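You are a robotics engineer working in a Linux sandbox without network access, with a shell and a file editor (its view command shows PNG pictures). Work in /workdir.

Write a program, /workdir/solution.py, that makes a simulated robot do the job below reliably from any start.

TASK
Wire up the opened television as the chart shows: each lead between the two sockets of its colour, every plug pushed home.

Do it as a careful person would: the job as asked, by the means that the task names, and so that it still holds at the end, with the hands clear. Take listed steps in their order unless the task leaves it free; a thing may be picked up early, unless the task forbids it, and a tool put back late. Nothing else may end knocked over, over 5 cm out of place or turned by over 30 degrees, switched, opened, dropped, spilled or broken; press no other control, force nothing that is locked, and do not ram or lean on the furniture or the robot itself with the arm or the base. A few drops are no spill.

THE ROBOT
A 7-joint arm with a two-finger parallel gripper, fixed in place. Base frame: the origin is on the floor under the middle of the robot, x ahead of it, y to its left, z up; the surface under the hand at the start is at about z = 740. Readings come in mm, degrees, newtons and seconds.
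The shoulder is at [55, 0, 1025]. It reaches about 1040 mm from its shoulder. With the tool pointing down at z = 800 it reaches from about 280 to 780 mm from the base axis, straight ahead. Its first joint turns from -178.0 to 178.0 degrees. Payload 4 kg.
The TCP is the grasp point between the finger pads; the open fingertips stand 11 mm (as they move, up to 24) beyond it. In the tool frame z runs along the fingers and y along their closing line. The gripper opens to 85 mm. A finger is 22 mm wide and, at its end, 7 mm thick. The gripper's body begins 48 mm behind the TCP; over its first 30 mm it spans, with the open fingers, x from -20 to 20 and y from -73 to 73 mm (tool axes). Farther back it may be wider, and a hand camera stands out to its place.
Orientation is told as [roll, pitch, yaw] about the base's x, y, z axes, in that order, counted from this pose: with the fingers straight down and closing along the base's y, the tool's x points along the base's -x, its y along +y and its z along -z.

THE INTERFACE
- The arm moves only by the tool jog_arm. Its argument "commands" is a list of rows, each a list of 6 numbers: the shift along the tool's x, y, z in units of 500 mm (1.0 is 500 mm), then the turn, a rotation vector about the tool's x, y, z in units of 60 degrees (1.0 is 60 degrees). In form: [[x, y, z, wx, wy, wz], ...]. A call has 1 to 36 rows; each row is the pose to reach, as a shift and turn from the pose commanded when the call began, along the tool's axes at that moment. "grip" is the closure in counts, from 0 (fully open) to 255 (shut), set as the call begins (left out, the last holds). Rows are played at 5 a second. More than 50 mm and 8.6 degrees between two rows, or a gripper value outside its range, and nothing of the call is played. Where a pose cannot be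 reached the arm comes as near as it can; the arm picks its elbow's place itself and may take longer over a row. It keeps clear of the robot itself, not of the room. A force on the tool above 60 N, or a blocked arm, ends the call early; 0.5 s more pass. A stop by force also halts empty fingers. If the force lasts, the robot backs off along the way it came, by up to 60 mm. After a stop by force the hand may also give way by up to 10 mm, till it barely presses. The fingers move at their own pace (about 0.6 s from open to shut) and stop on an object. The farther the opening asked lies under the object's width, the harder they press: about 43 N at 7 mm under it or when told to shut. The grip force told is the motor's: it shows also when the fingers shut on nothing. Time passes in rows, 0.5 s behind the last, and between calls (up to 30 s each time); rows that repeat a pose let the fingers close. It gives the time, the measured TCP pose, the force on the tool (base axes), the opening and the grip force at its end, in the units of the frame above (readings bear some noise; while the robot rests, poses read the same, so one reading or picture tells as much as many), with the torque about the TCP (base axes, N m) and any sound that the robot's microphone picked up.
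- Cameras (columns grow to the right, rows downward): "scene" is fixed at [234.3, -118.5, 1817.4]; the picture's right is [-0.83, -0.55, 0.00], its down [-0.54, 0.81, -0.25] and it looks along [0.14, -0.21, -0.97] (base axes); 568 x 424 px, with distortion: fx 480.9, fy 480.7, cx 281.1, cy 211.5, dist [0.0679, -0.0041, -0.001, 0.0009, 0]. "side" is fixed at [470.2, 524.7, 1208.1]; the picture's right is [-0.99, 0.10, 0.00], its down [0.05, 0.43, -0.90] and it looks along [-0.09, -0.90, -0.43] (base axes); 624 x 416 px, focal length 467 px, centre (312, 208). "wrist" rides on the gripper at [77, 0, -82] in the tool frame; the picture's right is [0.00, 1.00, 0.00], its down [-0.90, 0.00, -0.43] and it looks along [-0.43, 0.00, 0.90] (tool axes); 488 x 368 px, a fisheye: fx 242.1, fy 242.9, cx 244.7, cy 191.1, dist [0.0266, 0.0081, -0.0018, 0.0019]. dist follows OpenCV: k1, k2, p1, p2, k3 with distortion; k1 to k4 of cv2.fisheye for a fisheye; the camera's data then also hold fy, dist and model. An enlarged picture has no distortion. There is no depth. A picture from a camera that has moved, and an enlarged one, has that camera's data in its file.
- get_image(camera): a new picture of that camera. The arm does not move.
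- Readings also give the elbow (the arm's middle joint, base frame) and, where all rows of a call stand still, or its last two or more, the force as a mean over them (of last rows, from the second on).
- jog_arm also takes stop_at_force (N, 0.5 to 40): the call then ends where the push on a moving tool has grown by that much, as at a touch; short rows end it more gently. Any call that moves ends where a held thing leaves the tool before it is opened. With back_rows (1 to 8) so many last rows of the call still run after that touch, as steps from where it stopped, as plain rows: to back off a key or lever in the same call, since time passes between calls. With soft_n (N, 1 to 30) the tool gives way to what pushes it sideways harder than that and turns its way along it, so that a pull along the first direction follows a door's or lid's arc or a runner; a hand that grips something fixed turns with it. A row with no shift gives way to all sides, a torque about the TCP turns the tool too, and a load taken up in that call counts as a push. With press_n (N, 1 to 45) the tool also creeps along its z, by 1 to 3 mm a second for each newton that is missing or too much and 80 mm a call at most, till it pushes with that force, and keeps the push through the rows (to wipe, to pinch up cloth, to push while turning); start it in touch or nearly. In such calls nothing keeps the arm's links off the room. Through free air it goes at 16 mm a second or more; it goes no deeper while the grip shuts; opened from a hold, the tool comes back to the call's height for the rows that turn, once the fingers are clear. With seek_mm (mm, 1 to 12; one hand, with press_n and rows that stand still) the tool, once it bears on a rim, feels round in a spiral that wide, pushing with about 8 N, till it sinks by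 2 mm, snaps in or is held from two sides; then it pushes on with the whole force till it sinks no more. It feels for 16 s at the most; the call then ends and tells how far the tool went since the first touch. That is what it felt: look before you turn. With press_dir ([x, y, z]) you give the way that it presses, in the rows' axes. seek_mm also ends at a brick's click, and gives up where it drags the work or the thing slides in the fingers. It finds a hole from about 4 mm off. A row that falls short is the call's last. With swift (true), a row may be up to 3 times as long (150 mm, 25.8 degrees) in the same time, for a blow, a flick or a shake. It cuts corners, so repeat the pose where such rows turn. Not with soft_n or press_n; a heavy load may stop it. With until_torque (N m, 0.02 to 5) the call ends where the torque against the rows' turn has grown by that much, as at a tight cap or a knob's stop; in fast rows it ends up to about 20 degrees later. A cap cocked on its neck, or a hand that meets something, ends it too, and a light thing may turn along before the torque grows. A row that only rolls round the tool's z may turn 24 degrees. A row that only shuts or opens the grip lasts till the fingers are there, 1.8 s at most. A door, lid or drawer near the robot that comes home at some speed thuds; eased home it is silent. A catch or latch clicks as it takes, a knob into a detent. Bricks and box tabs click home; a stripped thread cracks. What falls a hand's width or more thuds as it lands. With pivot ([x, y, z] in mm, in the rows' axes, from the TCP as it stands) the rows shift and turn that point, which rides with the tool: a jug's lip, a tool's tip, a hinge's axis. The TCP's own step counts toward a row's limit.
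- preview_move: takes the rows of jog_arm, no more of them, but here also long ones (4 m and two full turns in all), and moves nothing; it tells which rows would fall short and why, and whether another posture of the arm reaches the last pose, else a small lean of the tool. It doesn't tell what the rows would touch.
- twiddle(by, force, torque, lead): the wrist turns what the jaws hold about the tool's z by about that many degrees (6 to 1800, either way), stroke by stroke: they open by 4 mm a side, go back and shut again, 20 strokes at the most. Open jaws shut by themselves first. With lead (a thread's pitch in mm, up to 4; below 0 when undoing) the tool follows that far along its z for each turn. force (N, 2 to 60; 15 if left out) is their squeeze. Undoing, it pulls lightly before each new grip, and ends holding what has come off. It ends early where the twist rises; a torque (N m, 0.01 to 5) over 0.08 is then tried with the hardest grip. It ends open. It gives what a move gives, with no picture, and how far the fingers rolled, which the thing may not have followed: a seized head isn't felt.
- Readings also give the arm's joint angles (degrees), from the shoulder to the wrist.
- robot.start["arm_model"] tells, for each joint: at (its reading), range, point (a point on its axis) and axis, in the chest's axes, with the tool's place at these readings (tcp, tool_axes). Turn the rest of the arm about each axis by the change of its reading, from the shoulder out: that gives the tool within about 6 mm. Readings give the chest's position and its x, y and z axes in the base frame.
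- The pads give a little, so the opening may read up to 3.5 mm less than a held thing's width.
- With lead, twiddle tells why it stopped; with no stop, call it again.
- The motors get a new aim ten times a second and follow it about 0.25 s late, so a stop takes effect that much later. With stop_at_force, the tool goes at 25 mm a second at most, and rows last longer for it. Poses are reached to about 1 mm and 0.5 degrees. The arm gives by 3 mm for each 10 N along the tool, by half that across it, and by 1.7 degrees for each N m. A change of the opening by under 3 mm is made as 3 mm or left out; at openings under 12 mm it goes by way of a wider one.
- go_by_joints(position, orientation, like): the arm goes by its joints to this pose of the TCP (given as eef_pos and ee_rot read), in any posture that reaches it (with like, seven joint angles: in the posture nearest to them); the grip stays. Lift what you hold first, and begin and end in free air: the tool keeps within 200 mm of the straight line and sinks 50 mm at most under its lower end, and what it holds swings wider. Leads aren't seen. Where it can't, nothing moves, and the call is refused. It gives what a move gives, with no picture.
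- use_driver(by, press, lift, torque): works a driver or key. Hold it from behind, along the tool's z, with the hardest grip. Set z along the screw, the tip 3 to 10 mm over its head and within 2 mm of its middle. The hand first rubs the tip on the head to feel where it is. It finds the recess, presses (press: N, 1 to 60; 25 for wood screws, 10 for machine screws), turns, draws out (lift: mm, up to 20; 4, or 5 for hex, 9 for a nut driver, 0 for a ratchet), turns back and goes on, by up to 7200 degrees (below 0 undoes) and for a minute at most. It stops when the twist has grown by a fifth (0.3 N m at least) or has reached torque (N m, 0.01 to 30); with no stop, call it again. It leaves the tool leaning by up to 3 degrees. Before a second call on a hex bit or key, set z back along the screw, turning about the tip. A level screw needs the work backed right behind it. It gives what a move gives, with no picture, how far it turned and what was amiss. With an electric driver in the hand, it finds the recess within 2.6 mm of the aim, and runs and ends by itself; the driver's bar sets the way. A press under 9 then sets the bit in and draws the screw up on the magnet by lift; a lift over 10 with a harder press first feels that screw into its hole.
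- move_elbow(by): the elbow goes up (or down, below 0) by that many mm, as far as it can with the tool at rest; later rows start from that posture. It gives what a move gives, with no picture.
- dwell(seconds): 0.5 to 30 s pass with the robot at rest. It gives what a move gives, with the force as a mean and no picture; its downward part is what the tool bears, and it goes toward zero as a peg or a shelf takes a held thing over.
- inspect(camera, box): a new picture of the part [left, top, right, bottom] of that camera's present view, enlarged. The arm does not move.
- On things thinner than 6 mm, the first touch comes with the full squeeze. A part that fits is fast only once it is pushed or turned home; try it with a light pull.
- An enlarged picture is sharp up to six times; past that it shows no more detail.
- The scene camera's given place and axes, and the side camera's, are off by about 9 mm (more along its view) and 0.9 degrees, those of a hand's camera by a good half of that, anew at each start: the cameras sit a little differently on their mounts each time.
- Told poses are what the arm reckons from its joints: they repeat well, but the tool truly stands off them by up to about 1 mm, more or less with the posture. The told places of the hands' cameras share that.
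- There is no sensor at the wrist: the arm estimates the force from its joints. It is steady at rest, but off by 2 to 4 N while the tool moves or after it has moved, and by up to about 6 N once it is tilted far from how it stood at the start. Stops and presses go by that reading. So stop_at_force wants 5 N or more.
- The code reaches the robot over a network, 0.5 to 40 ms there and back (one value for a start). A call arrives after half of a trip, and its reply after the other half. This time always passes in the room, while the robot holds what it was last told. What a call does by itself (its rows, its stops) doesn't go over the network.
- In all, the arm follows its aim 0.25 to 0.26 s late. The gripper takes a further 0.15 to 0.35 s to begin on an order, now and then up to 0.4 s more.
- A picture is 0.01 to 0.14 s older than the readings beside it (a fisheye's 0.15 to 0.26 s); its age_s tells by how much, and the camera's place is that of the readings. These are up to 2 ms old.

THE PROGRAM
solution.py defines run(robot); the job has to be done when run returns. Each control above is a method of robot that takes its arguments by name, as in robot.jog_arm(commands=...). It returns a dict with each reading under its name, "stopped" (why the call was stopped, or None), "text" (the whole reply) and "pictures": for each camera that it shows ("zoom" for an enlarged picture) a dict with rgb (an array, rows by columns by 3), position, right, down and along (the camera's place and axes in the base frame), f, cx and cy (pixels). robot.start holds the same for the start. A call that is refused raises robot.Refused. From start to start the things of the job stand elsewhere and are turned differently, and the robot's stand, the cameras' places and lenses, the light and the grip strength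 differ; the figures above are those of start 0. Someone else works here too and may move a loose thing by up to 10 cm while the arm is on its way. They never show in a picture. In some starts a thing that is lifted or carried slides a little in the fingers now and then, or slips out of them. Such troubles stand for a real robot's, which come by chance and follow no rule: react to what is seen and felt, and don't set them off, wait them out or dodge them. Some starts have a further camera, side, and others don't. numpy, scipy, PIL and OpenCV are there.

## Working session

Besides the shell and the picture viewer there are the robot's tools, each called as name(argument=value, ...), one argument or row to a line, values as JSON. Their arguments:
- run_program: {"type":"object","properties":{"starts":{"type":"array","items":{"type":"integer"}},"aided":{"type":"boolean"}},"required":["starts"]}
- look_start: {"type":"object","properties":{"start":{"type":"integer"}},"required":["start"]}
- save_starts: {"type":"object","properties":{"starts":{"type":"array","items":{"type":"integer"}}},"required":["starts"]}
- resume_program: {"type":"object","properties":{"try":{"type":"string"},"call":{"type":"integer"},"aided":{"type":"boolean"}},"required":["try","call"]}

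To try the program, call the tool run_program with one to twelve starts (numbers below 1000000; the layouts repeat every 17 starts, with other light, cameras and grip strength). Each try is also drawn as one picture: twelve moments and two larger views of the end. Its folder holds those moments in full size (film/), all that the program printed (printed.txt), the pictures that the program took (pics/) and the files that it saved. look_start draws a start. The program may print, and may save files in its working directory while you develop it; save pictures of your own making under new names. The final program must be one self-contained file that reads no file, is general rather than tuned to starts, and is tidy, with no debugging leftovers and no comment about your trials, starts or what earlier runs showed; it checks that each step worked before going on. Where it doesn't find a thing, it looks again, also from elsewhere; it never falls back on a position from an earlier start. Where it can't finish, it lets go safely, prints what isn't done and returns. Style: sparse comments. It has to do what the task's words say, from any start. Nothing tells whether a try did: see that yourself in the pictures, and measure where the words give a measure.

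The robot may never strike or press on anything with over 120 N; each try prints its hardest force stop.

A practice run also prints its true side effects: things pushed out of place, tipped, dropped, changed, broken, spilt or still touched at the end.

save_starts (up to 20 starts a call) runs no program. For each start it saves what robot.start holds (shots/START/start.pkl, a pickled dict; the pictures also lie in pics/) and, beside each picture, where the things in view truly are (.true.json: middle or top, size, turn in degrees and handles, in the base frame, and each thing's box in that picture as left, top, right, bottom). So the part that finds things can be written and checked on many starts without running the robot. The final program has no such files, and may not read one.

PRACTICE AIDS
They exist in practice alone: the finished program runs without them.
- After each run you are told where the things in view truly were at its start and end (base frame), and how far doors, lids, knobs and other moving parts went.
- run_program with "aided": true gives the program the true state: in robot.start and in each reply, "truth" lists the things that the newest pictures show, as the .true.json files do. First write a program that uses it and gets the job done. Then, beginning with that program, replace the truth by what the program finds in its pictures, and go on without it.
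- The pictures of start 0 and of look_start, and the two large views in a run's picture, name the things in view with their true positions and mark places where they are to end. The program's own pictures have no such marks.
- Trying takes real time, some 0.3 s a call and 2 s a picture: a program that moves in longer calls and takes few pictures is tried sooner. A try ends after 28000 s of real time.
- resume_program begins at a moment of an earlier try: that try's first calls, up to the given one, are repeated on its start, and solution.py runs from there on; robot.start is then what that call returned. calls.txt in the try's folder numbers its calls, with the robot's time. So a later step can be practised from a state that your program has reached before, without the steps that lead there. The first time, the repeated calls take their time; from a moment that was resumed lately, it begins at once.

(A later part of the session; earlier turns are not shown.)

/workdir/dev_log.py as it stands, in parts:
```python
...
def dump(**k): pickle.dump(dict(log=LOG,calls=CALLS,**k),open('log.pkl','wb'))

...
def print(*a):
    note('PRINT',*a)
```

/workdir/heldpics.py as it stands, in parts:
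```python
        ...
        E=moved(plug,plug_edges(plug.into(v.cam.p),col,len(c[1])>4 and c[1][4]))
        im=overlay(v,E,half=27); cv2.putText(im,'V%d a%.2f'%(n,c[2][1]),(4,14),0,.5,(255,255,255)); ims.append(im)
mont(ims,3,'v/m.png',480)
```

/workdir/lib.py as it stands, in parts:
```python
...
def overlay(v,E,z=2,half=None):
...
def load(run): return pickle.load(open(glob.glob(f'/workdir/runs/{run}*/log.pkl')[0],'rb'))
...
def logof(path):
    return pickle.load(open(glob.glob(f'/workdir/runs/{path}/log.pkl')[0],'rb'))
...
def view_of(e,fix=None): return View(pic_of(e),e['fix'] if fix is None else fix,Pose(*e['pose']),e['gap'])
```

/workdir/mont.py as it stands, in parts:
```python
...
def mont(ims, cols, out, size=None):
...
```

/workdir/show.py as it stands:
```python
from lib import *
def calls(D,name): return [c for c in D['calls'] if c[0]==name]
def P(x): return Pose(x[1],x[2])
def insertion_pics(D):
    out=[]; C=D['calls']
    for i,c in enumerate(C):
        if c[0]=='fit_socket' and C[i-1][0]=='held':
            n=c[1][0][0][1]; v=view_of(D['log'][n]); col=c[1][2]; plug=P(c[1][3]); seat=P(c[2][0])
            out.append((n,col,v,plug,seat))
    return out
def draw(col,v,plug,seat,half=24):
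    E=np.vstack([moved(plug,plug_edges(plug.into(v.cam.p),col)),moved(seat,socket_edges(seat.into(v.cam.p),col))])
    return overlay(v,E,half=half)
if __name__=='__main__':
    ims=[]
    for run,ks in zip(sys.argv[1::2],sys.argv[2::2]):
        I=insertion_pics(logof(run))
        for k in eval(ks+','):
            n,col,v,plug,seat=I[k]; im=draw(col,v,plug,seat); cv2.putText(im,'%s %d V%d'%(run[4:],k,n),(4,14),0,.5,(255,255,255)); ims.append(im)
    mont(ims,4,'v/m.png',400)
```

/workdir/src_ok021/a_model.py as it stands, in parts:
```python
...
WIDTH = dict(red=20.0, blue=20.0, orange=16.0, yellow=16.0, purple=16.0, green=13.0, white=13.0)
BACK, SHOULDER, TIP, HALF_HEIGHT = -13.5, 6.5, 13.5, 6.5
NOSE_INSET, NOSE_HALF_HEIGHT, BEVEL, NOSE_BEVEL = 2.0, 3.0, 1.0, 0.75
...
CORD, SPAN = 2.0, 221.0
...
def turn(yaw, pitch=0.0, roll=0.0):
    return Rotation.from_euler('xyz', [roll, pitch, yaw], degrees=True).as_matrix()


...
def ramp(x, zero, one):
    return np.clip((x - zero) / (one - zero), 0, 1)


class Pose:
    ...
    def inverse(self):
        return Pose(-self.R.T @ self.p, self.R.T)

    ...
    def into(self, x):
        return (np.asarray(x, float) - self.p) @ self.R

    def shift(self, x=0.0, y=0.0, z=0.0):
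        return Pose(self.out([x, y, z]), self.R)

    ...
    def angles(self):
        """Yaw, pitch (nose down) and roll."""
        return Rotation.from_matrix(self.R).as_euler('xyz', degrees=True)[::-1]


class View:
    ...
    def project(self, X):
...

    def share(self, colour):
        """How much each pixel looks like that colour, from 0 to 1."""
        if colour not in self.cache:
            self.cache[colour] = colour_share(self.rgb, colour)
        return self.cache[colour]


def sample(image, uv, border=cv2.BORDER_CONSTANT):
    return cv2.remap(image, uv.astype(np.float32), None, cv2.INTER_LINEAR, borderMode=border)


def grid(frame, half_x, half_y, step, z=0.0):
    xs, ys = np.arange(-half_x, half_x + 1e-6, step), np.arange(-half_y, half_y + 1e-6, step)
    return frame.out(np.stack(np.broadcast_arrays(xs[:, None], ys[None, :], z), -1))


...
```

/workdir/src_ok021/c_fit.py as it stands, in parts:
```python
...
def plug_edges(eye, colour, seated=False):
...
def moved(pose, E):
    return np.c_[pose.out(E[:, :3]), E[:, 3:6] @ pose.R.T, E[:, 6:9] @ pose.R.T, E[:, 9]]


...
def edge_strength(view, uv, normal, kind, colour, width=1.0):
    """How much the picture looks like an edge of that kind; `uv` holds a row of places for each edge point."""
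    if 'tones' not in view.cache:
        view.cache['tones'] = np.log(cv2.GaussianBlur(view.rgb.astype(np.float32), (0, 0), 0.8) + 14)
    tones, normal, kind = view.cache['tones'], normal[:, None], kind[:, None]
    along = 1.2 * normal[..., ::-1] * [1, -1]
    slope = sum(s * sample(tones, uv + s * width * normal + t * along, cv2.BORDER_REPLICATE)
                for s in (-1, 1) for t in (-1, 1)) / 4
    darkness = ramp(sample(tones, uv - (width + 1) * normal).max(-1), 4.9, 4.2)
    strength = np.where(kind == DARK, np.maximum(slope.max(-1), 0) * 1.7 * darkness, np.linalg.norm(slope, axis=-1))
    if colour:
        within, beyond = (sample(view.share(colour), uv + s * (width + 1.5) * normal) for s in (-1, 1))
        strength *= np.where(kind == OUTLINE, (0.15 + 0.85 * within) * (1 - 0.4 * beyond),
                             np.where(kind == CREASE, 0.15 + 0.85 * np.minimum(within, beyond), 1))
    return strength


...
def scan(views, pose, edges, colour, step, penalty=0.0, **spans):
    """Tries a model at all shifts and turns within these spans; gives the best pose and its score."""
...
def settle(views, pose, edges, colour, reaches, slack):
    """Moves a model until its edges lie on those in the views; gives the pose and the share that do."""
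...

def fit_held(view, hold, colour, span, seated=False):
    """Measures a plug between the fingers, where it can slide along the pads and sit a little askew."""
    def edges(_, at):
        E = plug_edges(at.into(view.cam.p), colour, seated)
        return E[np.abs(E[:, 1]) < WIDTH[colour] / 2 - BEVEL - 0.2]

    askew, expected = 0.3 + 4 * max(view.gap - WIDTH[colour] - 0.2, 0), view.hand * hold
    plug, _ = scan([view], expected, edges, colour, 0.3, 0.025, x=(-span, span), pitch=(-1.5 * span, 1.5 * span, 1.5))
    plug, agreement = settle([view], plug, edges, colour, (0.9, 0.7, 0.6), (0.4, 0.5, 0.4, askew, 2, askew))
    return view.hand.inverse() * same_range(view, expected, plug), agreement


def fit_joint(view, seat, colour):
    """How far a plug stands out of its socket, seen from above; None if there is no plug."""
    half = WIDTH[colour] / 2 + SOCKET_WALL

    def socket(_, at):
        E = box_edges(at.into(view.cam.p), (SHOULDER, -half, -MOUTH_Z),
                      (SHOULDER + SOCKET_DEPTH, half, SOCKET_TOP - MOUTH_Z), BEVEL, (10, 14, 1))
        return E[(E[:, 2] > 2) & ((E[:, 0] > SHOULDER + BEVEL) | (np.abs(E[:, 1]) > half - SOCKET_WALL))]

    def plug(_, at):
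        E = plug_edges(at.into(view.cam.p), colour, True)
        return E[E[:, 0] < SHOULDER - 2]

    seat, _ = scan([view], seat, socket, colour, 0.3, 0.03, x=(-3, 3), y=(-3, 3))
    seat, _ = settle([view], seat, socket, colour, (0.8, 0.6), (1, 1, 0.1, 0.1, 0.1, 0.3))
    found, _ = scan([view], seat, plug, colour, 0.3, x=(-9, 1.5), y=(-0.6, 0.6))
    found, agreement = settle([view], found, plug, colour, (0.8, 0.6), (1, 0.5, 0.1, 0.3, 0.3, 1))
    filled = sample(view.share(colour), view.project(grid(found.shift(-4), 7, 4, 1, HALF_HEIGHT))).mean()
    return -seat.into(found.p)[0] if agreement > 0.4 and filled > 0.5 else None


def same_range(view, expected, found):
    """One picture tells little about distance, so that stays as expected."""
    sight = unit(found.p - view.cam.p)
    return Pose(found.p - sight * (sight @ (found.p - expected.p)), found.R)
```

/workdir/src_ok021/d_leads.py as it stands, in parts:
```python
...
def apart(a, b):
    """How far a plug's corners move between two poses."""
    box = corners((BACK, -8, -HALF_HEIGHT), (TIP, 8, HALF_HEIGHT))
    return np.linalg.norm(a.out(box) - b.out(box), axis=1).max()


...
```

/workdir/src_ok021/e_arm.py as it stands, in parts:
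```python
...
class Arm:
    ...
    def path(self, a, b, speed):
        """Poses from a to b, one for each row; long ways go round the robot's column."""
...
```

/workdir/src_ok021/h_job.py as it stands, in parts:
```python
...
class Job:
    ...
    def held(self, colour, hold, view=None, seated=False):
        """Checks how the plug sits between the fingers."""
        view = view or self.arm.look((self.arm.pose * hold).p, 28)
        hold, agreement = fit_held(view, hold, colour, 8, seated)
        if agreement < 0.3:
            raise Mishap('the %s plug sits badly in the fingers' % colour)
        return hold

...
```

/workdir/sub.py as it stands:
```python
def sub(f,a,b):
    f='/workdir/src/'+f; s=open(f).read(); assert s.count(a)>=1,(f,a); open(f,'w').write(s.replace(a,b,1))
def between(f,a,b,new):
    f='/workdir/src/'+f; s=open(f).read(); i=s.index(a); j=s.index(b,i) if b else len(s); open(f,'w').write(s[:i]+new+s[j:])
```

View /workdir/v/m.png

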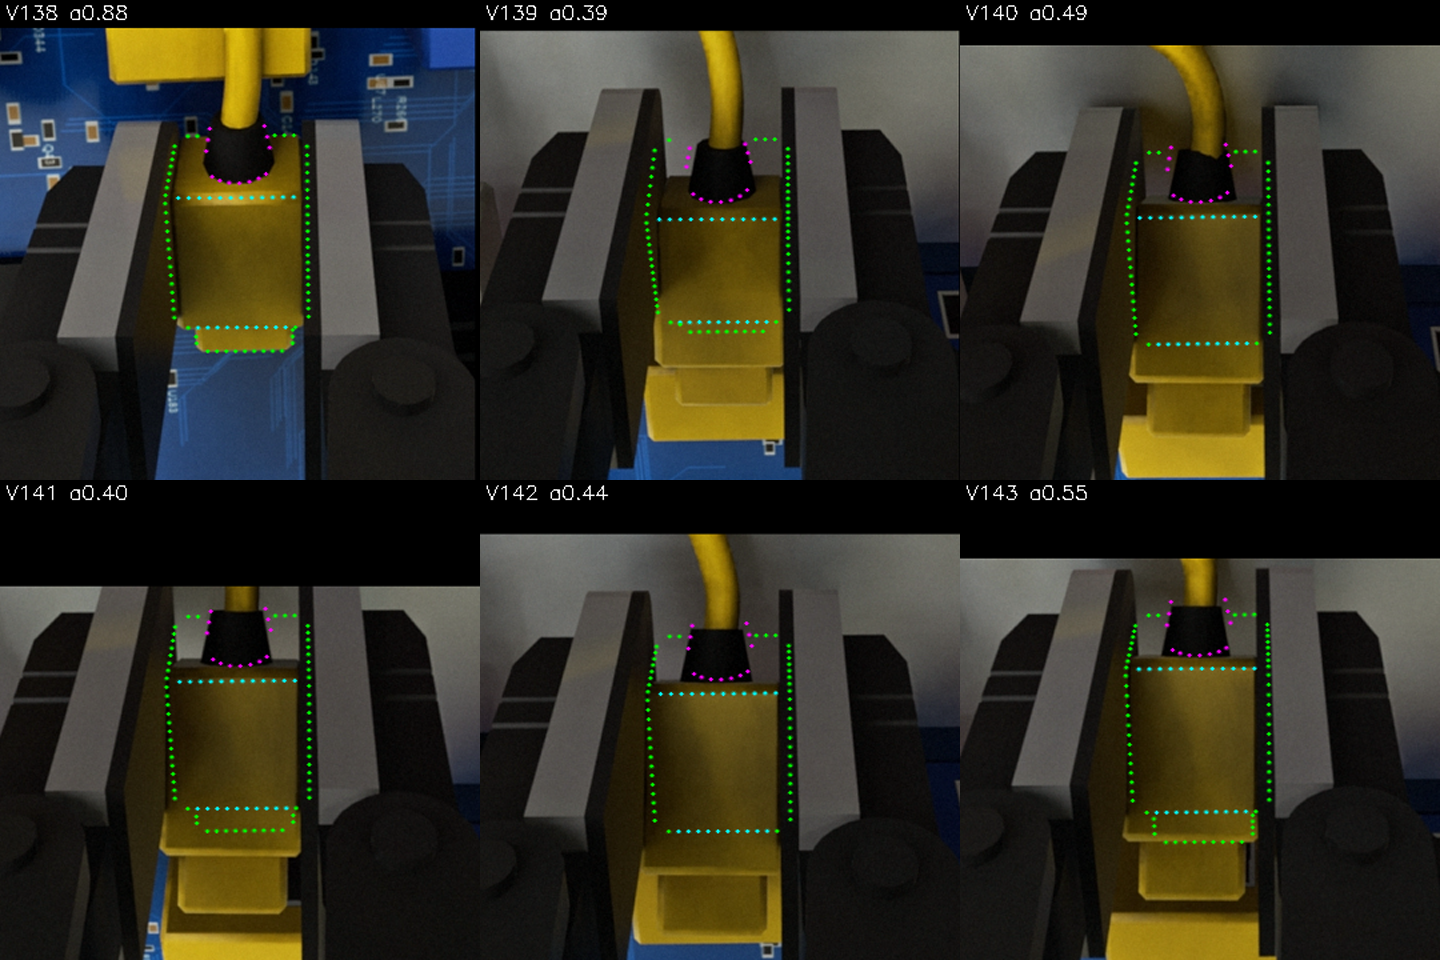

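```bash
cd /workdir && cat > t18.py <<'E'
from show import *
import os
cases=[]
for d in sorted(glob.glob('runs/0*')):
    if int(d[5:8])<14 or not os.path.exists(d+'/log.pkl'): continue
    try: D=logof(d[5:])
    except Exception as e: continue
    if 'calls' not in D: continue
    for c in D['calls']:
        if c[0]=='fit_held':
            a=c[1]; n=a[0][1]
            if a[0][0]!='V' or n<0: continue
            cases.append(dict(run=d[5:],n=n,e=D['log'][n],hold=P(a[1]),col=a[2],seated=bool(len(a)>4 and a[4]),res=P(c[2][0]),ag=c[2][1]))
pickle.dump([{**c,'hold':(c['hold'].p,c['hold'].R),'res':(c['res'].p,c['res'].R)} for c in cases],open('held.pkl','wb'))
for s in (False,True):
  for col in WIDTH:
    A=[c['ag'] for c in cases if c['seated']==s and c['col']==col]; print(s,col,len(A),np.percentile(A,[0,2,10,50,90]))
for i,c in enumerate(cases):
    d=c['res'].p-c['hold'].p; dp=c['res'].angles()[1]-c['hold'].angles()[1]
    if not c['seated'] and (c['ag']<0.55 or np.linalg.norm(d)>2.2 or abs(dp)>6): print(i,c['run'],c['n'],c['col'],c['e']['tag'],'ag %.2f'%c['ag'],d,'dp %.1f'%dp,'gap %.1f'%(c['e']['gap']-WIDTH[c['col']]))
E
python3 t18.py
```

```text
False red 117 [0.49 0.5  0.62 0.82 0.89]
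False blue 108 [0.46 0.59 0.72 0.8  0.87]
False orange 105 [0.54 0.61 0.77 0.85 0.9 ]
False yellow 111 [0.39 0.55 0.72 0.87 0.92]
False purple 107 [0.39 0.51 0.69 0.81 0.88]
False green 110 [0.51 0.63 0.73 0.83 0.88]
False white 110 [0.55 0.7  0.75 0.82 0.85]
True red 35 [0.63 0.65 0.69 0.8  0.87]
True blue 28 [0.65 0.67 0.74 0.78 0.82]
True orange 31 [0.57 0.6  0.75 0.81 0.85]
True yellow 29 [0.44 0.47 0.68 0.81 0.88]
True purple 24 [0.7  0.7  0.71 0.78 0.87]
True green 28 [0.67 0.69 0.7  0.81 0.89]
True white 35 [0.58 0.62 0.68 0.75 0.79]
22 014_start0 73 blue take ag 0.46 [-0.36 -0.24 -0.33] dp -1.4 gap 1.6
183 014_start3 36 purple insert ag 0.49 [-0.15 -0.09  0.03] dp -3.6 gap 0.0
229 014_start5 12 orange take ag 0.55 [-0.02 -0.23 -0.01] dp 0.1 gap 0.0
233 014_start5 23 purple take ag 0.53 [-0.18 -0.09 -0.22] dp 1.6 gap 0.0
234 014_start5 24 purple insert ag 0.51 [ 0.74 -0.38  0.66] dp -1.6 gap 0.0
237 014_start5 34 green take ag 0.51 [-0.07 -0.42 -0.11] dp 0.4 gap -0.2
326 014_start9 39 orange take ag 0.54 [-0.58  0.37 -0.51] dp 0.9 gap 0.0
393 019_start11 31 red insert ag 0.78 [-0.06  0.02 -0.05] dp 6.3 gap 0.1
426 019_start11 113 white insert ag 0.85 [ 1.82 -0.2   1.7 ] dp -6.3 gap -0.1
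482 019_start5 29 purple insert ag 0.74 [ 0.04 -0.3   0.03] dp -6.4 gap 0.0
526 021_start10 29 purple insert ag 0.85 [-0.64  0.   -0.62] dp -6.9 gap 0.1
560 021_start10 113 blue insert ag 0.80 [ 0.12 -0.01  0.11] dp -6.6 gap -0.1
572 021_start11 29 red insert ag 0.89 [-0.17 -0.05 -0.15] dp -10.5 gap 0.1
584 021_start11 67 orange insert ag 0.85 [0.02 0.09 0.02] dp -7.7 gap -0.2
825 022_start0 186 red take ag 0.54 [-0.31 -0.14 -0.3 ] dp -3.3 gap 1.6
828 022_start0 189 red insert ag 0.50 [-0.25  0.09 -0.24] dp -1.2 gap 0.8
830 022_start0 191 red insert ag 0.51 [-0.56  0.11 -0.52] dp 1.5 gap 0.4
832 022_start0 193 red insert ag 0.49 [-0.26  0.06 -0.24] dp 1.5 gap 0.0
834 022_start0 195 red insert ag 0.50 [-0.31 -0.08 -0.29] dp 1.3 gap 0.0
836 022_start0 197 red insert ag 0.50 [-1.08 -0.1  -0.99] dp 6.5 gap 0.0
838 022_start0 199 red insert ag 0.74 [-1.27 -0.26 -1.13] dp 9.7 gap 0.0
883 022_start1 126 red insert ag 0.82 [-2.73  0.11 -2.26] dp 10.3 gap 0.4
885 022_start1 137 purple take ag 0.39 [0.6  0.02 0.52] dp -4.1 gap -0.8
899 022_start2 47 red take ag 0.53 [0.18 0.17 0.16] dp 3.0 gap 0.0
966 022_start4 139 yellow insert ag 0.39 [2.75 0.28 2.42] dp 10.6 gap 0.0
968 022_start4 141 yellow insert ag 0.40 [-0.14  0.27 -0.14] dp -10.4 gap 0.0
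970 022_start4 143 yellow insert ag 0.55 [0.41 0.18 0.36] dp -7.4 gap 0.0
975 022_start4 184 blue take ag 0.71 [-0.42  0.26 -0.37] dp 7.5 gap 0.0
```

```bash
cd /workdir && cat sub.py && python3 - <<'E'
from sub import *
between('c_fit','def fit_held(','def fit_joint(','''def fit_held(view, hold, colour, seated=False):
    """Measures a plug between the fingers, where it can slide and turn on the pads and sit a little askew."""
    def edges(_, at):
        E = plug_edges(at.into(view.cam.p), colour, seated)
        return E[np.abs(E[:, 1]) < WIDTH[colour] / 2 - BEVEL - 0.2]

    askew, expected, fits = 0.3 + 4 * max(view.gap - WIDTH[colour] - 0.2, 0), view.hand * hold, []
    for pitch in (0, -15, 15, -30, 30, -45, 45):
        plug = expected * Pose(np.zeros(3), turn(0, pitch))
        plug, _ = scan([view], plug, edges, colour, 0.3, 0.02, x=(-9, 9), pitch=(-9, 9, 1.5))
        plug, agreement = settle([view], plug, edges, colour, (0.9, 0.7, 0.6), (0.4, 0.5, 0.4, askew, 2, askew))
        plug = same_range(view, expected, plug)
        fits.append((agreement - 0.006 * apart(plug, expected), agreement, view.hand.inverse() * plug))
        if seated or not pitch and agreement > 0.72:
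            break
    return max(fits, key=lambda fit: fit[0])[:0:-1]


''')
E
cat > t19.py <<'E'
from show import *
cases=pickle.load(open('held.pkl','rb')); ims=[]
t=time.time()
for i,c in enumerate(cases):
    if c['seated']: continue
    v=view_of(c['e']); hold=Pose(*c['hold']); old=Pose(*c['res'])
    r,ag=fit_held(v,hold,c['col'])
    dp=r.angles()[1]-old.angles()[1]
    if apart(r,old)>1.0 or ag<0.55:
        print(i,c['run'],c['n'],c['col'],c['e']['tag'],'ag %.2f->%.2f'%(c['ag'],ag),r.p-old.p,'dp %.1f'%dp,'pitch %.1f'%r.angles()[1])
        plug=v.hand*r; im=overlay(v,moved(plug,plug_edges(plug.into(v.cam.p),c['col'])),half=24); cv2.putText(im,'%d a%.2f'%(i,ag),(4,14),0,.5,(255,255,255)); ims.append(im)
print(time.time()-t)
mont(ims[:20],5,'v/m.png',300)
E
python3 t19.py
```

```text
def sub(f,a,b):
    f='/workdir/src/'+f; s=open(f).read(); assert s.count(a)>=1,(f,a); open(f,'w').write(s.replace(a,b,1))
def between(f,a,b,new):
    f='/workdir/src/'+f; s=open(f).read(); i=s.index(a); j=s.index(b,i) if b else len(s); open(f,'w').write(s[:i]+new+s[j:])Traceback (most recent call last):
  File "<stdin>", line 2, in <module>
  File "/workdir/sub.py", line 4, in between
    f='/workdir/src/'+f; s=open(f).read(); i=s.index(a); j=s.index(b,i) if b else len(s); open(f,'w').write(s[:i]+new+s[j:])
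                           ~~~~^^^
FileNotFoundError: [Errno 2] No such file or directory: '/workdir/src/c_fit'
Traceback (most recent call last):
  File "/workdir/t19.py", line 7, in <module>
    r,ag=fit_held(v,hold,c['col'])
         ~~~~~~~~^^^^^^^^^^^^^^^^^
TypeError: fit_held() missing 1 required positional argument: 'span'
```

```bash
cd /workdir && python3 - <<'E'
from sub import *
between('c_fit.py','def fit_held(','def fit_joint(','''def fit_held(view, hold, colour, seated=False):
    """Measures a plug between the fingers, where it can slide and turn on the pads and sit a little askew."""
    def edges(_, at):
        E = plug_edges(at.into(view.cam.p), colour, seated)
        return E[np.abs(E[:, 1]) < WIDTH[colour] / 2 - BEVEL - 0.2]

    askew, expected, fits = 0.3 + 4 * max(view.gap - WIDTH[colour] - 0.2, 0), view.hand * hold, []
    for pitch in (0, -15, 15, -30, 30, -45, 45):
        plug = expected * Pose(np.zeros(3), turn(0, pitch))
        plug, _ = scan([view], plug, edges, colour, 0.3, 0.02, x=(-9, 9), pitch=(-9, 9, 1.5))
        plug, agreement = settle([view], plug, edges, colour, (0.9, 0.7, 0.6), (0.4, 0.5, 0.4, askew, 2, askew))
        fits.append((same_range(view, expected, plug), agreement))
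        if seated or not pitch and agreement > 0.72:
            break
    plug, agreement = max(fits, key=lambda fit: fit[1] - 0.006 * apart(fit[0], expected))
    return view.hand.inverse() * plug, agreement


''')
E
python3 t19.py
```

```text
22 014_start0 73 blue take ag 0.46->0.48 [-0.15  0.17 -0.17] dp 1.1 pitch -0.6
23 014_start0 74 blue insert ag 0.58->0.77 [ 1.05 -0.15  1.09] dp -47.7 pitch -48.2
37 014_start1 28 purple take ag 0.73->0.62 [0.09 0.69 0.07] dp 2.2 pitch 2.1
52 014_start1 69 blue insert ag 0.80->0.70 [ 2.27 -0.44  2.03] dp -12.8 pitch -14.7
56 014_start1 80 white insert ag 0.70->0.66 [ 2.55 -0.55  2.23] dp -16.0 pitch -19.4
69 014_start10 39 green take ag 0.79->0.60 [ 1.61 -0.27  1.63] dp -14.0 pitch -13.8
74 014_start10 55 yellow insert ag 0.60->0.66 [0.66 0.59 0.67] dp -35.9 pitch -36.1
122 014_start13 24 purple insert ag 0.69->0.66 [ 2.02 -0.38  1.8 ] dp -17.2 pitch -17.0
126 014_start13 35 green insert ag 0.76->0.70 [ 2.45 -0.46  2.15] dp -14.5 pitch -17.0
154 014_start2 35 orange insert ag 0.76->0.57 [-0.11 -0.76 -0.13] dp -2.1 pitch -2.3
165 014_start2 68 white take ag 0.71->0.54 [0.11 0.73 0.14] dp 2.1 pitch 2.2
183 014_start3 36 purple insert ag 0.49->0.82 [-1.15  0.18 -1.03] dp 4.0 pitch -0.0
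184 014_start3 37 purple insert ag 0.63->0.80 [-1.08  0.07 -0.88] dp 5.9 pitch -0.3
185 014_start3 38 purple insert ag 0.58->0.87 [-0.72  0.12 -0.58] dp 5.1 pitch -2.3
203 014_start4 17 red take ag 0.82->0.62 [ 0.03 -0.84  0.19] dp 2.3 pitch 2.8
215 014_start4 50 purple take ag 0.81->0.57 [-0.24 -0.78 -0.06] dp -1.6 pitch -1.4
223 014_start4 73 blue take ag 0.80->0.62 [ 0.09 -0.83  0.18] dp 2.2 pitch 1.9
233 014_start5 23 purple take ag 0.53->0.54 [-0.04  0.01  0.03] dp 0.3 pitch 1.9
242 014_start5 46 red insert ag 0.63->0.72 [-0.15  0.02 -0.3 ] dp -4.5 pitch -6.8
246 014_start5 58 blue insert ag 0.55->0.77 [0.52 0.07 0.4 ] dp -4.4 pitch -5.5
249 014_start5 68 yellow take ag 0.65->0.62 [0.11 0.68 0.15] dp 2.2 pitch 2.4
254 014_start5 80 white insert ag 0.55->0.73 [-0.78  0.04 -0.58] dp -5.9 pitch -4.5
267 014_start7 39 red take ag 0.69->0.55 [0.21 0.83 0.09] dp -10.5 pitch -10.8
269 014_start7 41 red insert ag 0.62->0.77 [-1.48  0.17 -1.2 ] dp 7.9 pitch 5.6
287 014_start8 13 orange insert ag 0.85->0.62 [-0.05 -0.73 -0.15] dp -2.8 pitch -5.9
300 014_start8 47 green insert ag 0.62->0.56 [0.23 1.08 0.08] dp 0.6 pitch -2.0
304 014_start8 59 blue insert ag 0.74->0.61 [0.1  0.93 0.16] dp 1.6 pitch 1.5
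327 014_start9 40 orange insert ag 0.87->0.71 [ 3.57 -0.62  3.13] dp -22.8 pitch -21.8
329 014_start9 52 red insert ag 0.56->0.81 [ 2.67 -0.31  2.1 ] dp -44.2 pitch -44.5
338 014_start9 76 blue insert ag 0.74->0.62 [ 0.23 -0.62  0.13] dp 2.1 pitch 2.0
499 019_start5 74 blue take ag 0.61->0.62 [ 0.24 -0.02  0.2 ] dp 4.3 pitch 4.6
793 022_start0 55 orange insert ag 0.64->0.66 [ 0.27 -0.15  0.26] dp 3.3 pitch 1.4
823 022_start0 132 red insert ag 0.68->0.70 [0.79 0.03 0.74] dp -6.2 pitch -6.9
825 022_start0 186 red take ag 0.54->0.52 [0.39 0.08 0.37] dp -3.2 pitch -6.6
828 022_start0 189 red insert ag 0.50->0.78 [-2.07 -0.06 -1.88] dp 15.8 pitch 7.2
830 022_start0 191 red insert ag 0.51->0.60 [-2.81 -0.19 -2.48] dp 20.6 pitch 13.4
832 022_start0 193 red insert ag 0.49->0.64 [-2.49  0.04 -2.21] dp 19.6 pitch 13.9
834 022_start0 195 red insert ag 0.50->0.63 [-2.22  0.73 -1.94] dp 21.2 pitch 16.8
836 022_start0 197 red insert ag 0.50->0.66 [4.47 0.02 4.41] dp -29.1 pitch -26.9
880 022_start1 123 red take ag 0.55->0.60 [-0.38  0.08 -0.33] dp 3.1 pitch -2.5
881 022_start1 124 red insert ag 0.62->0.74 [-0.52  0.23 -0.46] dp 7.1 pitch 0.3
885 022_start1 137 purple take ag 0.39->0.44 [-1.02 -0.31 -0.87] dp -12.3 pitch -16.5
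966 022_start4 139 yellow insert ag 0.39->0.76 [ 3.59 -0.02  3.65] dp -30.9 pitch -20.2
968 022_start4 141 yellow insert ag 0.40->0.80 [ 4.2  -0.45  4.07] dp -37.6 pitch -37.3
970 022_start4 143 yellow insert ag 0.55->0.88 [ 3.12 -0.77  3.06] dp -29.9 pitch -37.1
34.788283824920654
```

View /workdir/v/m.png

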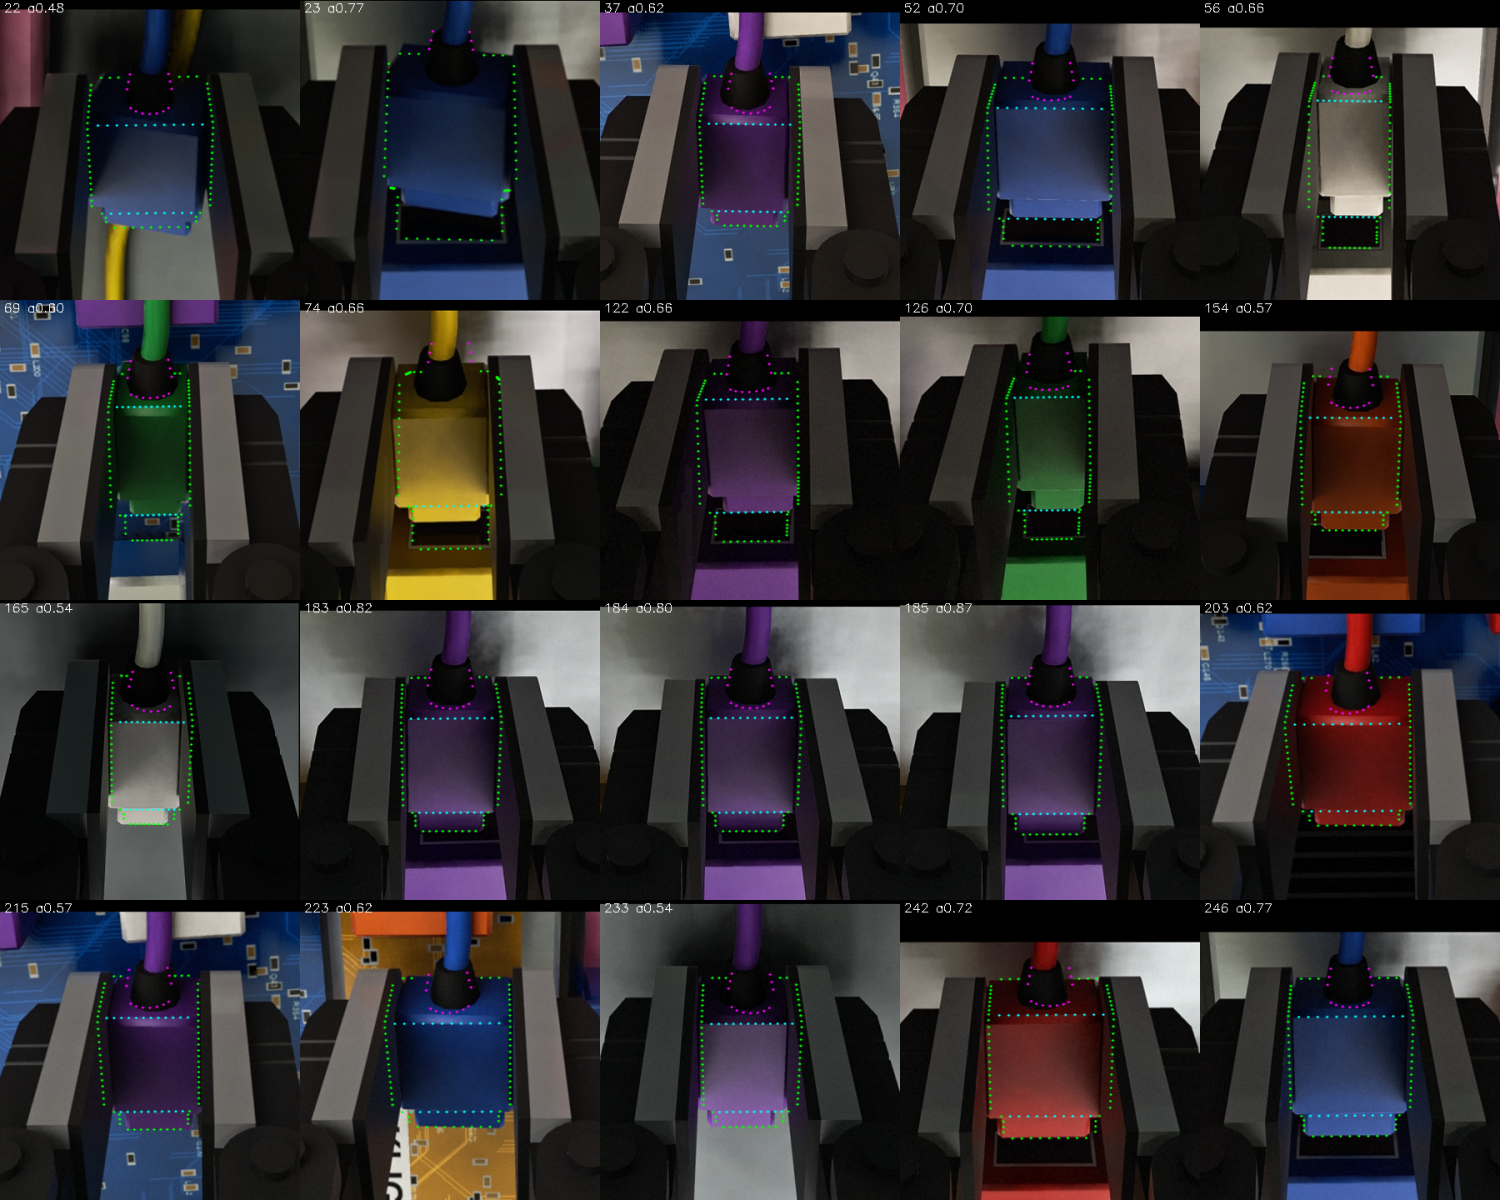

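```bash
cd /workdir && python3 - <<'E'
from sub import *
between('c_fit.py','def fit_held(','def fit_joint(','''def fit_held(view, hold, colour, seated=False):
    """Measures a plug between the fingers, where it can slide and turn on the pads and sit a little askew."""
    def edges(_, at):
        E = plug_edges(at.into(view.cam.p), colour, seated)
        return E[np.abs(E[:, 1]) < WIDTH[colour] / 2 - BEVEL - 0.2]

    def merit(fit):
        """A nose that is much darker than the body is really the socket's mouth."""
        body, nose = (sample(view.tones(), view.project(grid(fit[0].shift(x), half, 3, 1, z))).max(-1).mean()
                      for x, half, z in ((0, 4, HALF_HEIGHT), (TIP - 2, 0.5, NOSE_HALF_HEIGHT)))
        return fit[1] - 0.008 * apart(fit[0], expected) - 0.4 * ramp(body - nose, 0.1, 0.5)

    askew, expected, fits = 0.3 + 4 * max(view.gap - WIDTH[colour] - 0.2, 0), view.hand * hold, []
    for pitch in (0, -15, 15, -30, 30, -45, 45):
        plug = expected * Pose(np.zeros(3), turn(0, pitch))
        plug, _ = scan([view], plug, edges, colour, 0.3, 0.025, x=(-9, 9), pitch=(-12, 12, 1.5))
        plug, agreement = settle([view], plug, edges, colour, (0.9, 0.7, 0.6), (0.4, 0.5, 0.4, askew, 2, askew))
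        fits.append((same_range(view, expected, plug), agreement))
        if seated or merit(fits[0]) > 0.68:
            break
    plug, agreement = max(fits, key=merit)
    return view.hand.inverse() * plug, agreement


''')
sub('c_fit.py','''    if 'tones' not in view.cache:
        view.cache['tones'] = np.log(cv2.GaussianBlur(view.rgb.astype(np.float32), (0, 0), 0.8) + 14)
    tones, normal, kind = view.cache['tones'], normal[:, None], kind[:, None]''','''    tones, normal, kind = view.tones(), normal[:, None], kind[:, None]''')
sub('a_model.py','''    def share(self, colour):''','''    def tones(self):
        if 'tones' not in self.cache:
            self.cache['tones'] = np.log(cv2.GaussianBlur(self.rgb.astype(np.float32), (0, 0), 0.8) + 14)
        return self.cache['tones']

    def share(self, colour):''')
sub('h_job.py','fit_held(view, hold, colour, 8, seated)','fit_held(view, hold, colour, seated)')
E
sed -i "s/    r,ag=fit_held(v,hold,c\['col'\])/    if c['run'][:3]=='014': hold.p[1]=old.p[1]\n    r,ag=fit_held(v,hold,c['col'])/" t19.py; python3 t19.py
```

```text
22 014_start0 73 blue take ag 0.46->0.52 [-0.5  -0.07 -0.5 ] dp 3.9 pitch 2.2
33 014_start1 17 red take ag 0.62->0.60 [-0.51 -0.18 -0.49] dp 3.9 pitch 3.7
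34 014_start1 18 red insert ag 0.61->0.61 [-0.29 -0.06 -0.24] dp 2.2 pitch 2.6
86 014_start11 15 purple insert ag 0.89->0.54 [ 0.14 -0.09  0.1 ] dp 18.8 pitch 17.9
183 014_start3 36 purple insert ag 0.49->0.82 [-1.18  0.19 -1.05] dp 5.2 pitch 1.1
184 014_start3 37 purple insert ag 0.63->0.82 [-1.1   0.03 -0.88] dp 6.2 pitch 0.1
185 014_start3 38 purple insert ag 0.58->0.87 [-0.72  0.14 -0.59] dp 5.1 pitch -2.3
233 014_start5 23 purple take ag 0.53->0.53 [-0.04 -0.01  0.03] dp 0.3 pitch 1.9
242 014_start5 46 red insert ag 0.63->0.74 [-0.14 -0.17 -0.28] dp -3.9 pitch -6.3
246 014_start5 58 blue insert ag 0.55->0.77 [0.51 0.   0.4 ] dp -4.4 pitch -5.5
254 014_start5 80 white insert ag 0.55->0.74 [-0.78 -0.03 -0.57] dp -5.9 pitch -4.5
269 014_start7 41 red insert ag 0.62->0.73 [ 0.1  -0.13  0.04] dp 50.3 pitch 48.0
499 019_start5 74 blue take ag 0.61->0.64 [ 0.26 -0.05  0.22] dp 3.5 pitch 3.8
746 021_start9 43 orange take ag 0.64->0.70 [-0.32  0.36 -0.25] dp -3.2 pitch -1.3
807 022_start0 79 white insert ag 0.67->0.69 [0.26 0.03 0.26] dp -4.0 pitch -5.7
822 022_start0 131 red take ag 0.68->0.60 [-0.85  0.11 -0.79] dp 6.0 pitch 4.4
825 022_start0 186 red take ag 0.54->0.56 [-0.08  0.07 -0.07] dp 6.1 pitch 2.7
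826 022_start0 187 red insert ag 0.64->0.53 [-0.82 -0.26 -0.79] dp 6.7 pitch -0.8
828 022_start0 189 red insert ag 0.50->0.78 [-2.07 -0.06 -1.88] dp 15.8 pitch 7.2
830 022_start0 191 red insert ag 0.51->0.55 [ 1.1  -0.48  1.04] dp 40.1 pitch 33.0
832 022_start0 193 red insert ag 0.49->0.64 [-2.49  0.04 -2.21] dp 19.6 pitch 13.9
834 022_start0 195 red insert ag 0.50->0.51 [ 1.12 -0.12  1.06] dp 39.2 pitch 34.8
836 022_start0 197 red insert ag 0.50->0.48 [-1.18  0.66 -1.  ] dp 12.1 pitch 14.2
880 022_start1 123 red take ag 0.55->0.64 [-0.57  0.18 -0.5 ] dp 8.9 pitch 3.4
881 022_start1 124 red insert ag 0.62->0.61 [-0.47  0.16 -0.41] dp 3.9 pitch -2.9
885 022_start1 137 purple take ag 0.39->0.44 [-1.02 -0.31 -0.87] dp -12.3 pitch -16.5
929 022_start2 237 yellow take ag 0.65->0.47 [-2.37 -0.05 -1.88] dp 19.3 pitch 18.4
933 022_start4 20 red take ag 0.74->0.76 [-0.13  0.1  -0.12] dp -3.3 pitch -1.2
966 022_start4 139 yellow insert ag 0.39->0.77 [ 3.6  -0.02  3.66] dp -30.4 pitch -19.7
968 022_start4 141 yellow insert ag 0.40->0.80 [ 4.2  -0.45  4.07] dp -37.6 pitch -37.3
970 022_start4 143 yellow insert ag 0.55->0.88 [ 3.12 -0.77  3.06] dp -29.9 pitch -37.1
29.463597059249878
```

View /workdir/v/m.png

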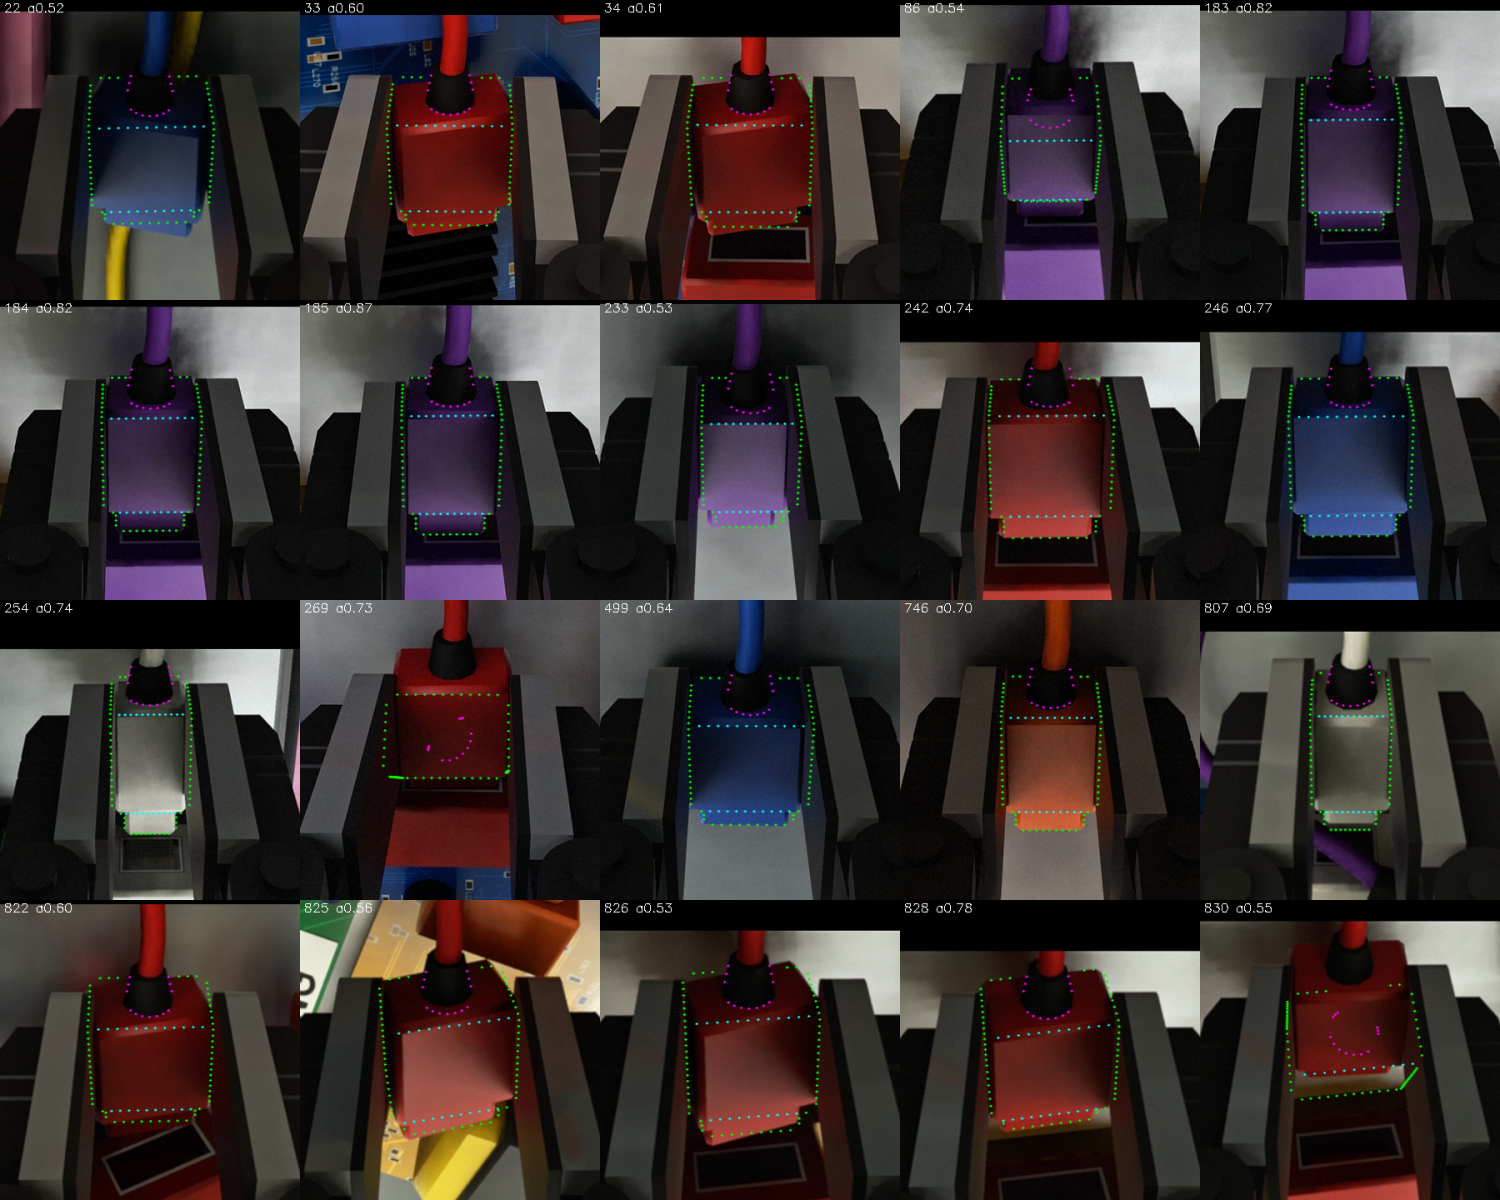

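```bash
cd /workdir && python3 - <<'E'
from sub import *
between('c_fit.py','    def merit(fit):','    askew, expected, fits','''    def merit(fit):
        """The cone has to be black, and the nose must not be: that would be the socket's mouth."""
        cone, body, nose = (sample(view.tones(), view.project(grid(fit[0].shift(x), 1, 2, 1, z))).max(-1).mean()
                            for x, z in ((BACK - 3, CORD), (0, HALF_HEIGHT), (TIP - 2, NOSE_HALF_HEIGHT)))
        doubt = ramp(body - nose, 0.6, 1.0) + ramp(body - cone, 0.4, 0.1)
        return fit[1] - 0.008 * apart(fit[0], expected) - 0.4 * doubt

''')
E
python3 t19.py
```

```text
22 014_start0 73 blue take ag 0.46->0.52 [-0.5  -0.07 -0.5 ] dp 3.9 pitch 2.2
33 014_start1 17 red take ag 0.62->0.60 [-0.51 -0.18 -0.49] dp 3.9 pitch 3.7
34 014_start1 18 red insert ag 0.61->0.61 [-0.29 -0.06 -0.24] dp 2.2 pitch 2.6
183 014_start3 36 purple insert ag 0.49->0.81 [-1.15  0.17 -1.02] dp 4.1 pitch 0.0
184 014_start3 37 purple insert ag 0.63->0.80 [-1.07  0.02 -0.86] dp 6.0 pitch -0.2
185 014_start3 38 purple insert ag 0.58->0.87 [-0.72  0.14 -0.59] dp 5.1 pitch -2.3
233 014_start5 23 purple take ag 0.53->0.53 [-0.04 -0.01  0.03] dp 0.3 pitch 1.9
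242 014_start5 46 red insert ag 0.63->0.74 [-0.14 -0.17 -0.28] dp -3.9 pitch -6.3
246 014_start5 58 blue insert ag 0.55->0.77 [0.51 0.   0.4 ] dp -4.4 pitch -5.5
254 014_start5 80 white insert ag 0.55->0.74 [-0.78 -0.03 -0.57] dp -5.9 pitch -4.5
269 014_start7 41 red insert ag 0.62->0.77 [-1.48  0.2  -1.2 ] dp 7.9 pitch 5.6
499 019_start5 74 blue take ag 0.61->0.64 [ 0.26 -0.05  0.22] dp 3.5 pitch 3.8
746 021_start9 43 orange take ag 0.64->0.70 [-0.32  0.36 -0.25] dp -3.2 pitch -1.3
807 022_start0 79 white insert ag 0.67->0.69 [0.26 0.03 0.26] dp -4.0 pitch -5.7
823 022_start0 132 red insert ag 0.68->0.70 [0.8  0.02 0.74] dp -5.9 pitch -6.6
825 022_start0 186 red take ag 0.54->0.56 [-0.08  0.07 -0.07] dp 6.1 pitch 2.7
826 022_start0 187 red insert ag 0.64->0.53 [-0.82 -0.26 -0.79] dp 6.7 pitch -0.8
828 022_start0 189 red insert ag 0.50->0.78 [-2.07 -0.06 -1.88] dp 15.8 pitch 7.2
830 022_start0 191 red insert ag 0.51->0.41 [4.06 0.13 4.17] dp -22.7 pitch -29.9
832 022_start0 193 red insert ag 0.49->0.64 [-2.49  0.04 -2.21] dp 19.6 pitch 13.9
834 022_start0 195 red insert ag 0.50->0.60 [-1.5   0.09 -1.35] dp 8.7 pitch 4.3
836 022_start0 197 red insert ag 0.50->0.60 [4.73 0.28 4.7 ] dp -28.9 pitch -26.7
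880 022_start1 123 red take ag 0.55->0.64 [-0.57  0.18 -0.5 ] dp 8.9 pitch 3.4
881 022_start1 124 red insert ag 0.62->0.61 [-0.47  0.16 -0.41] dp 3.9 pitch -2.9
885 022_start1 137 purple take ag 0.39->0.41 [ 0.09 -0.04  0.08] dp -0.1 pitch -4.3
966 022_start4 139 yellow insert ag 0.39->0.77 [ 3.6  -0.02  3.66] dp -30.4 pitch -19.7
968 022_start4 141 yellow insert ag 0.40->0.80 [ 4.2  -0.45  4.07] dp -37.6 pitch -37.3
970 022_start4 143 yellow insert ag 0.55->0.88 [ 3.12 -0.77  3.06] dp -29.9 pitch -37.1
27.912076950073242
```

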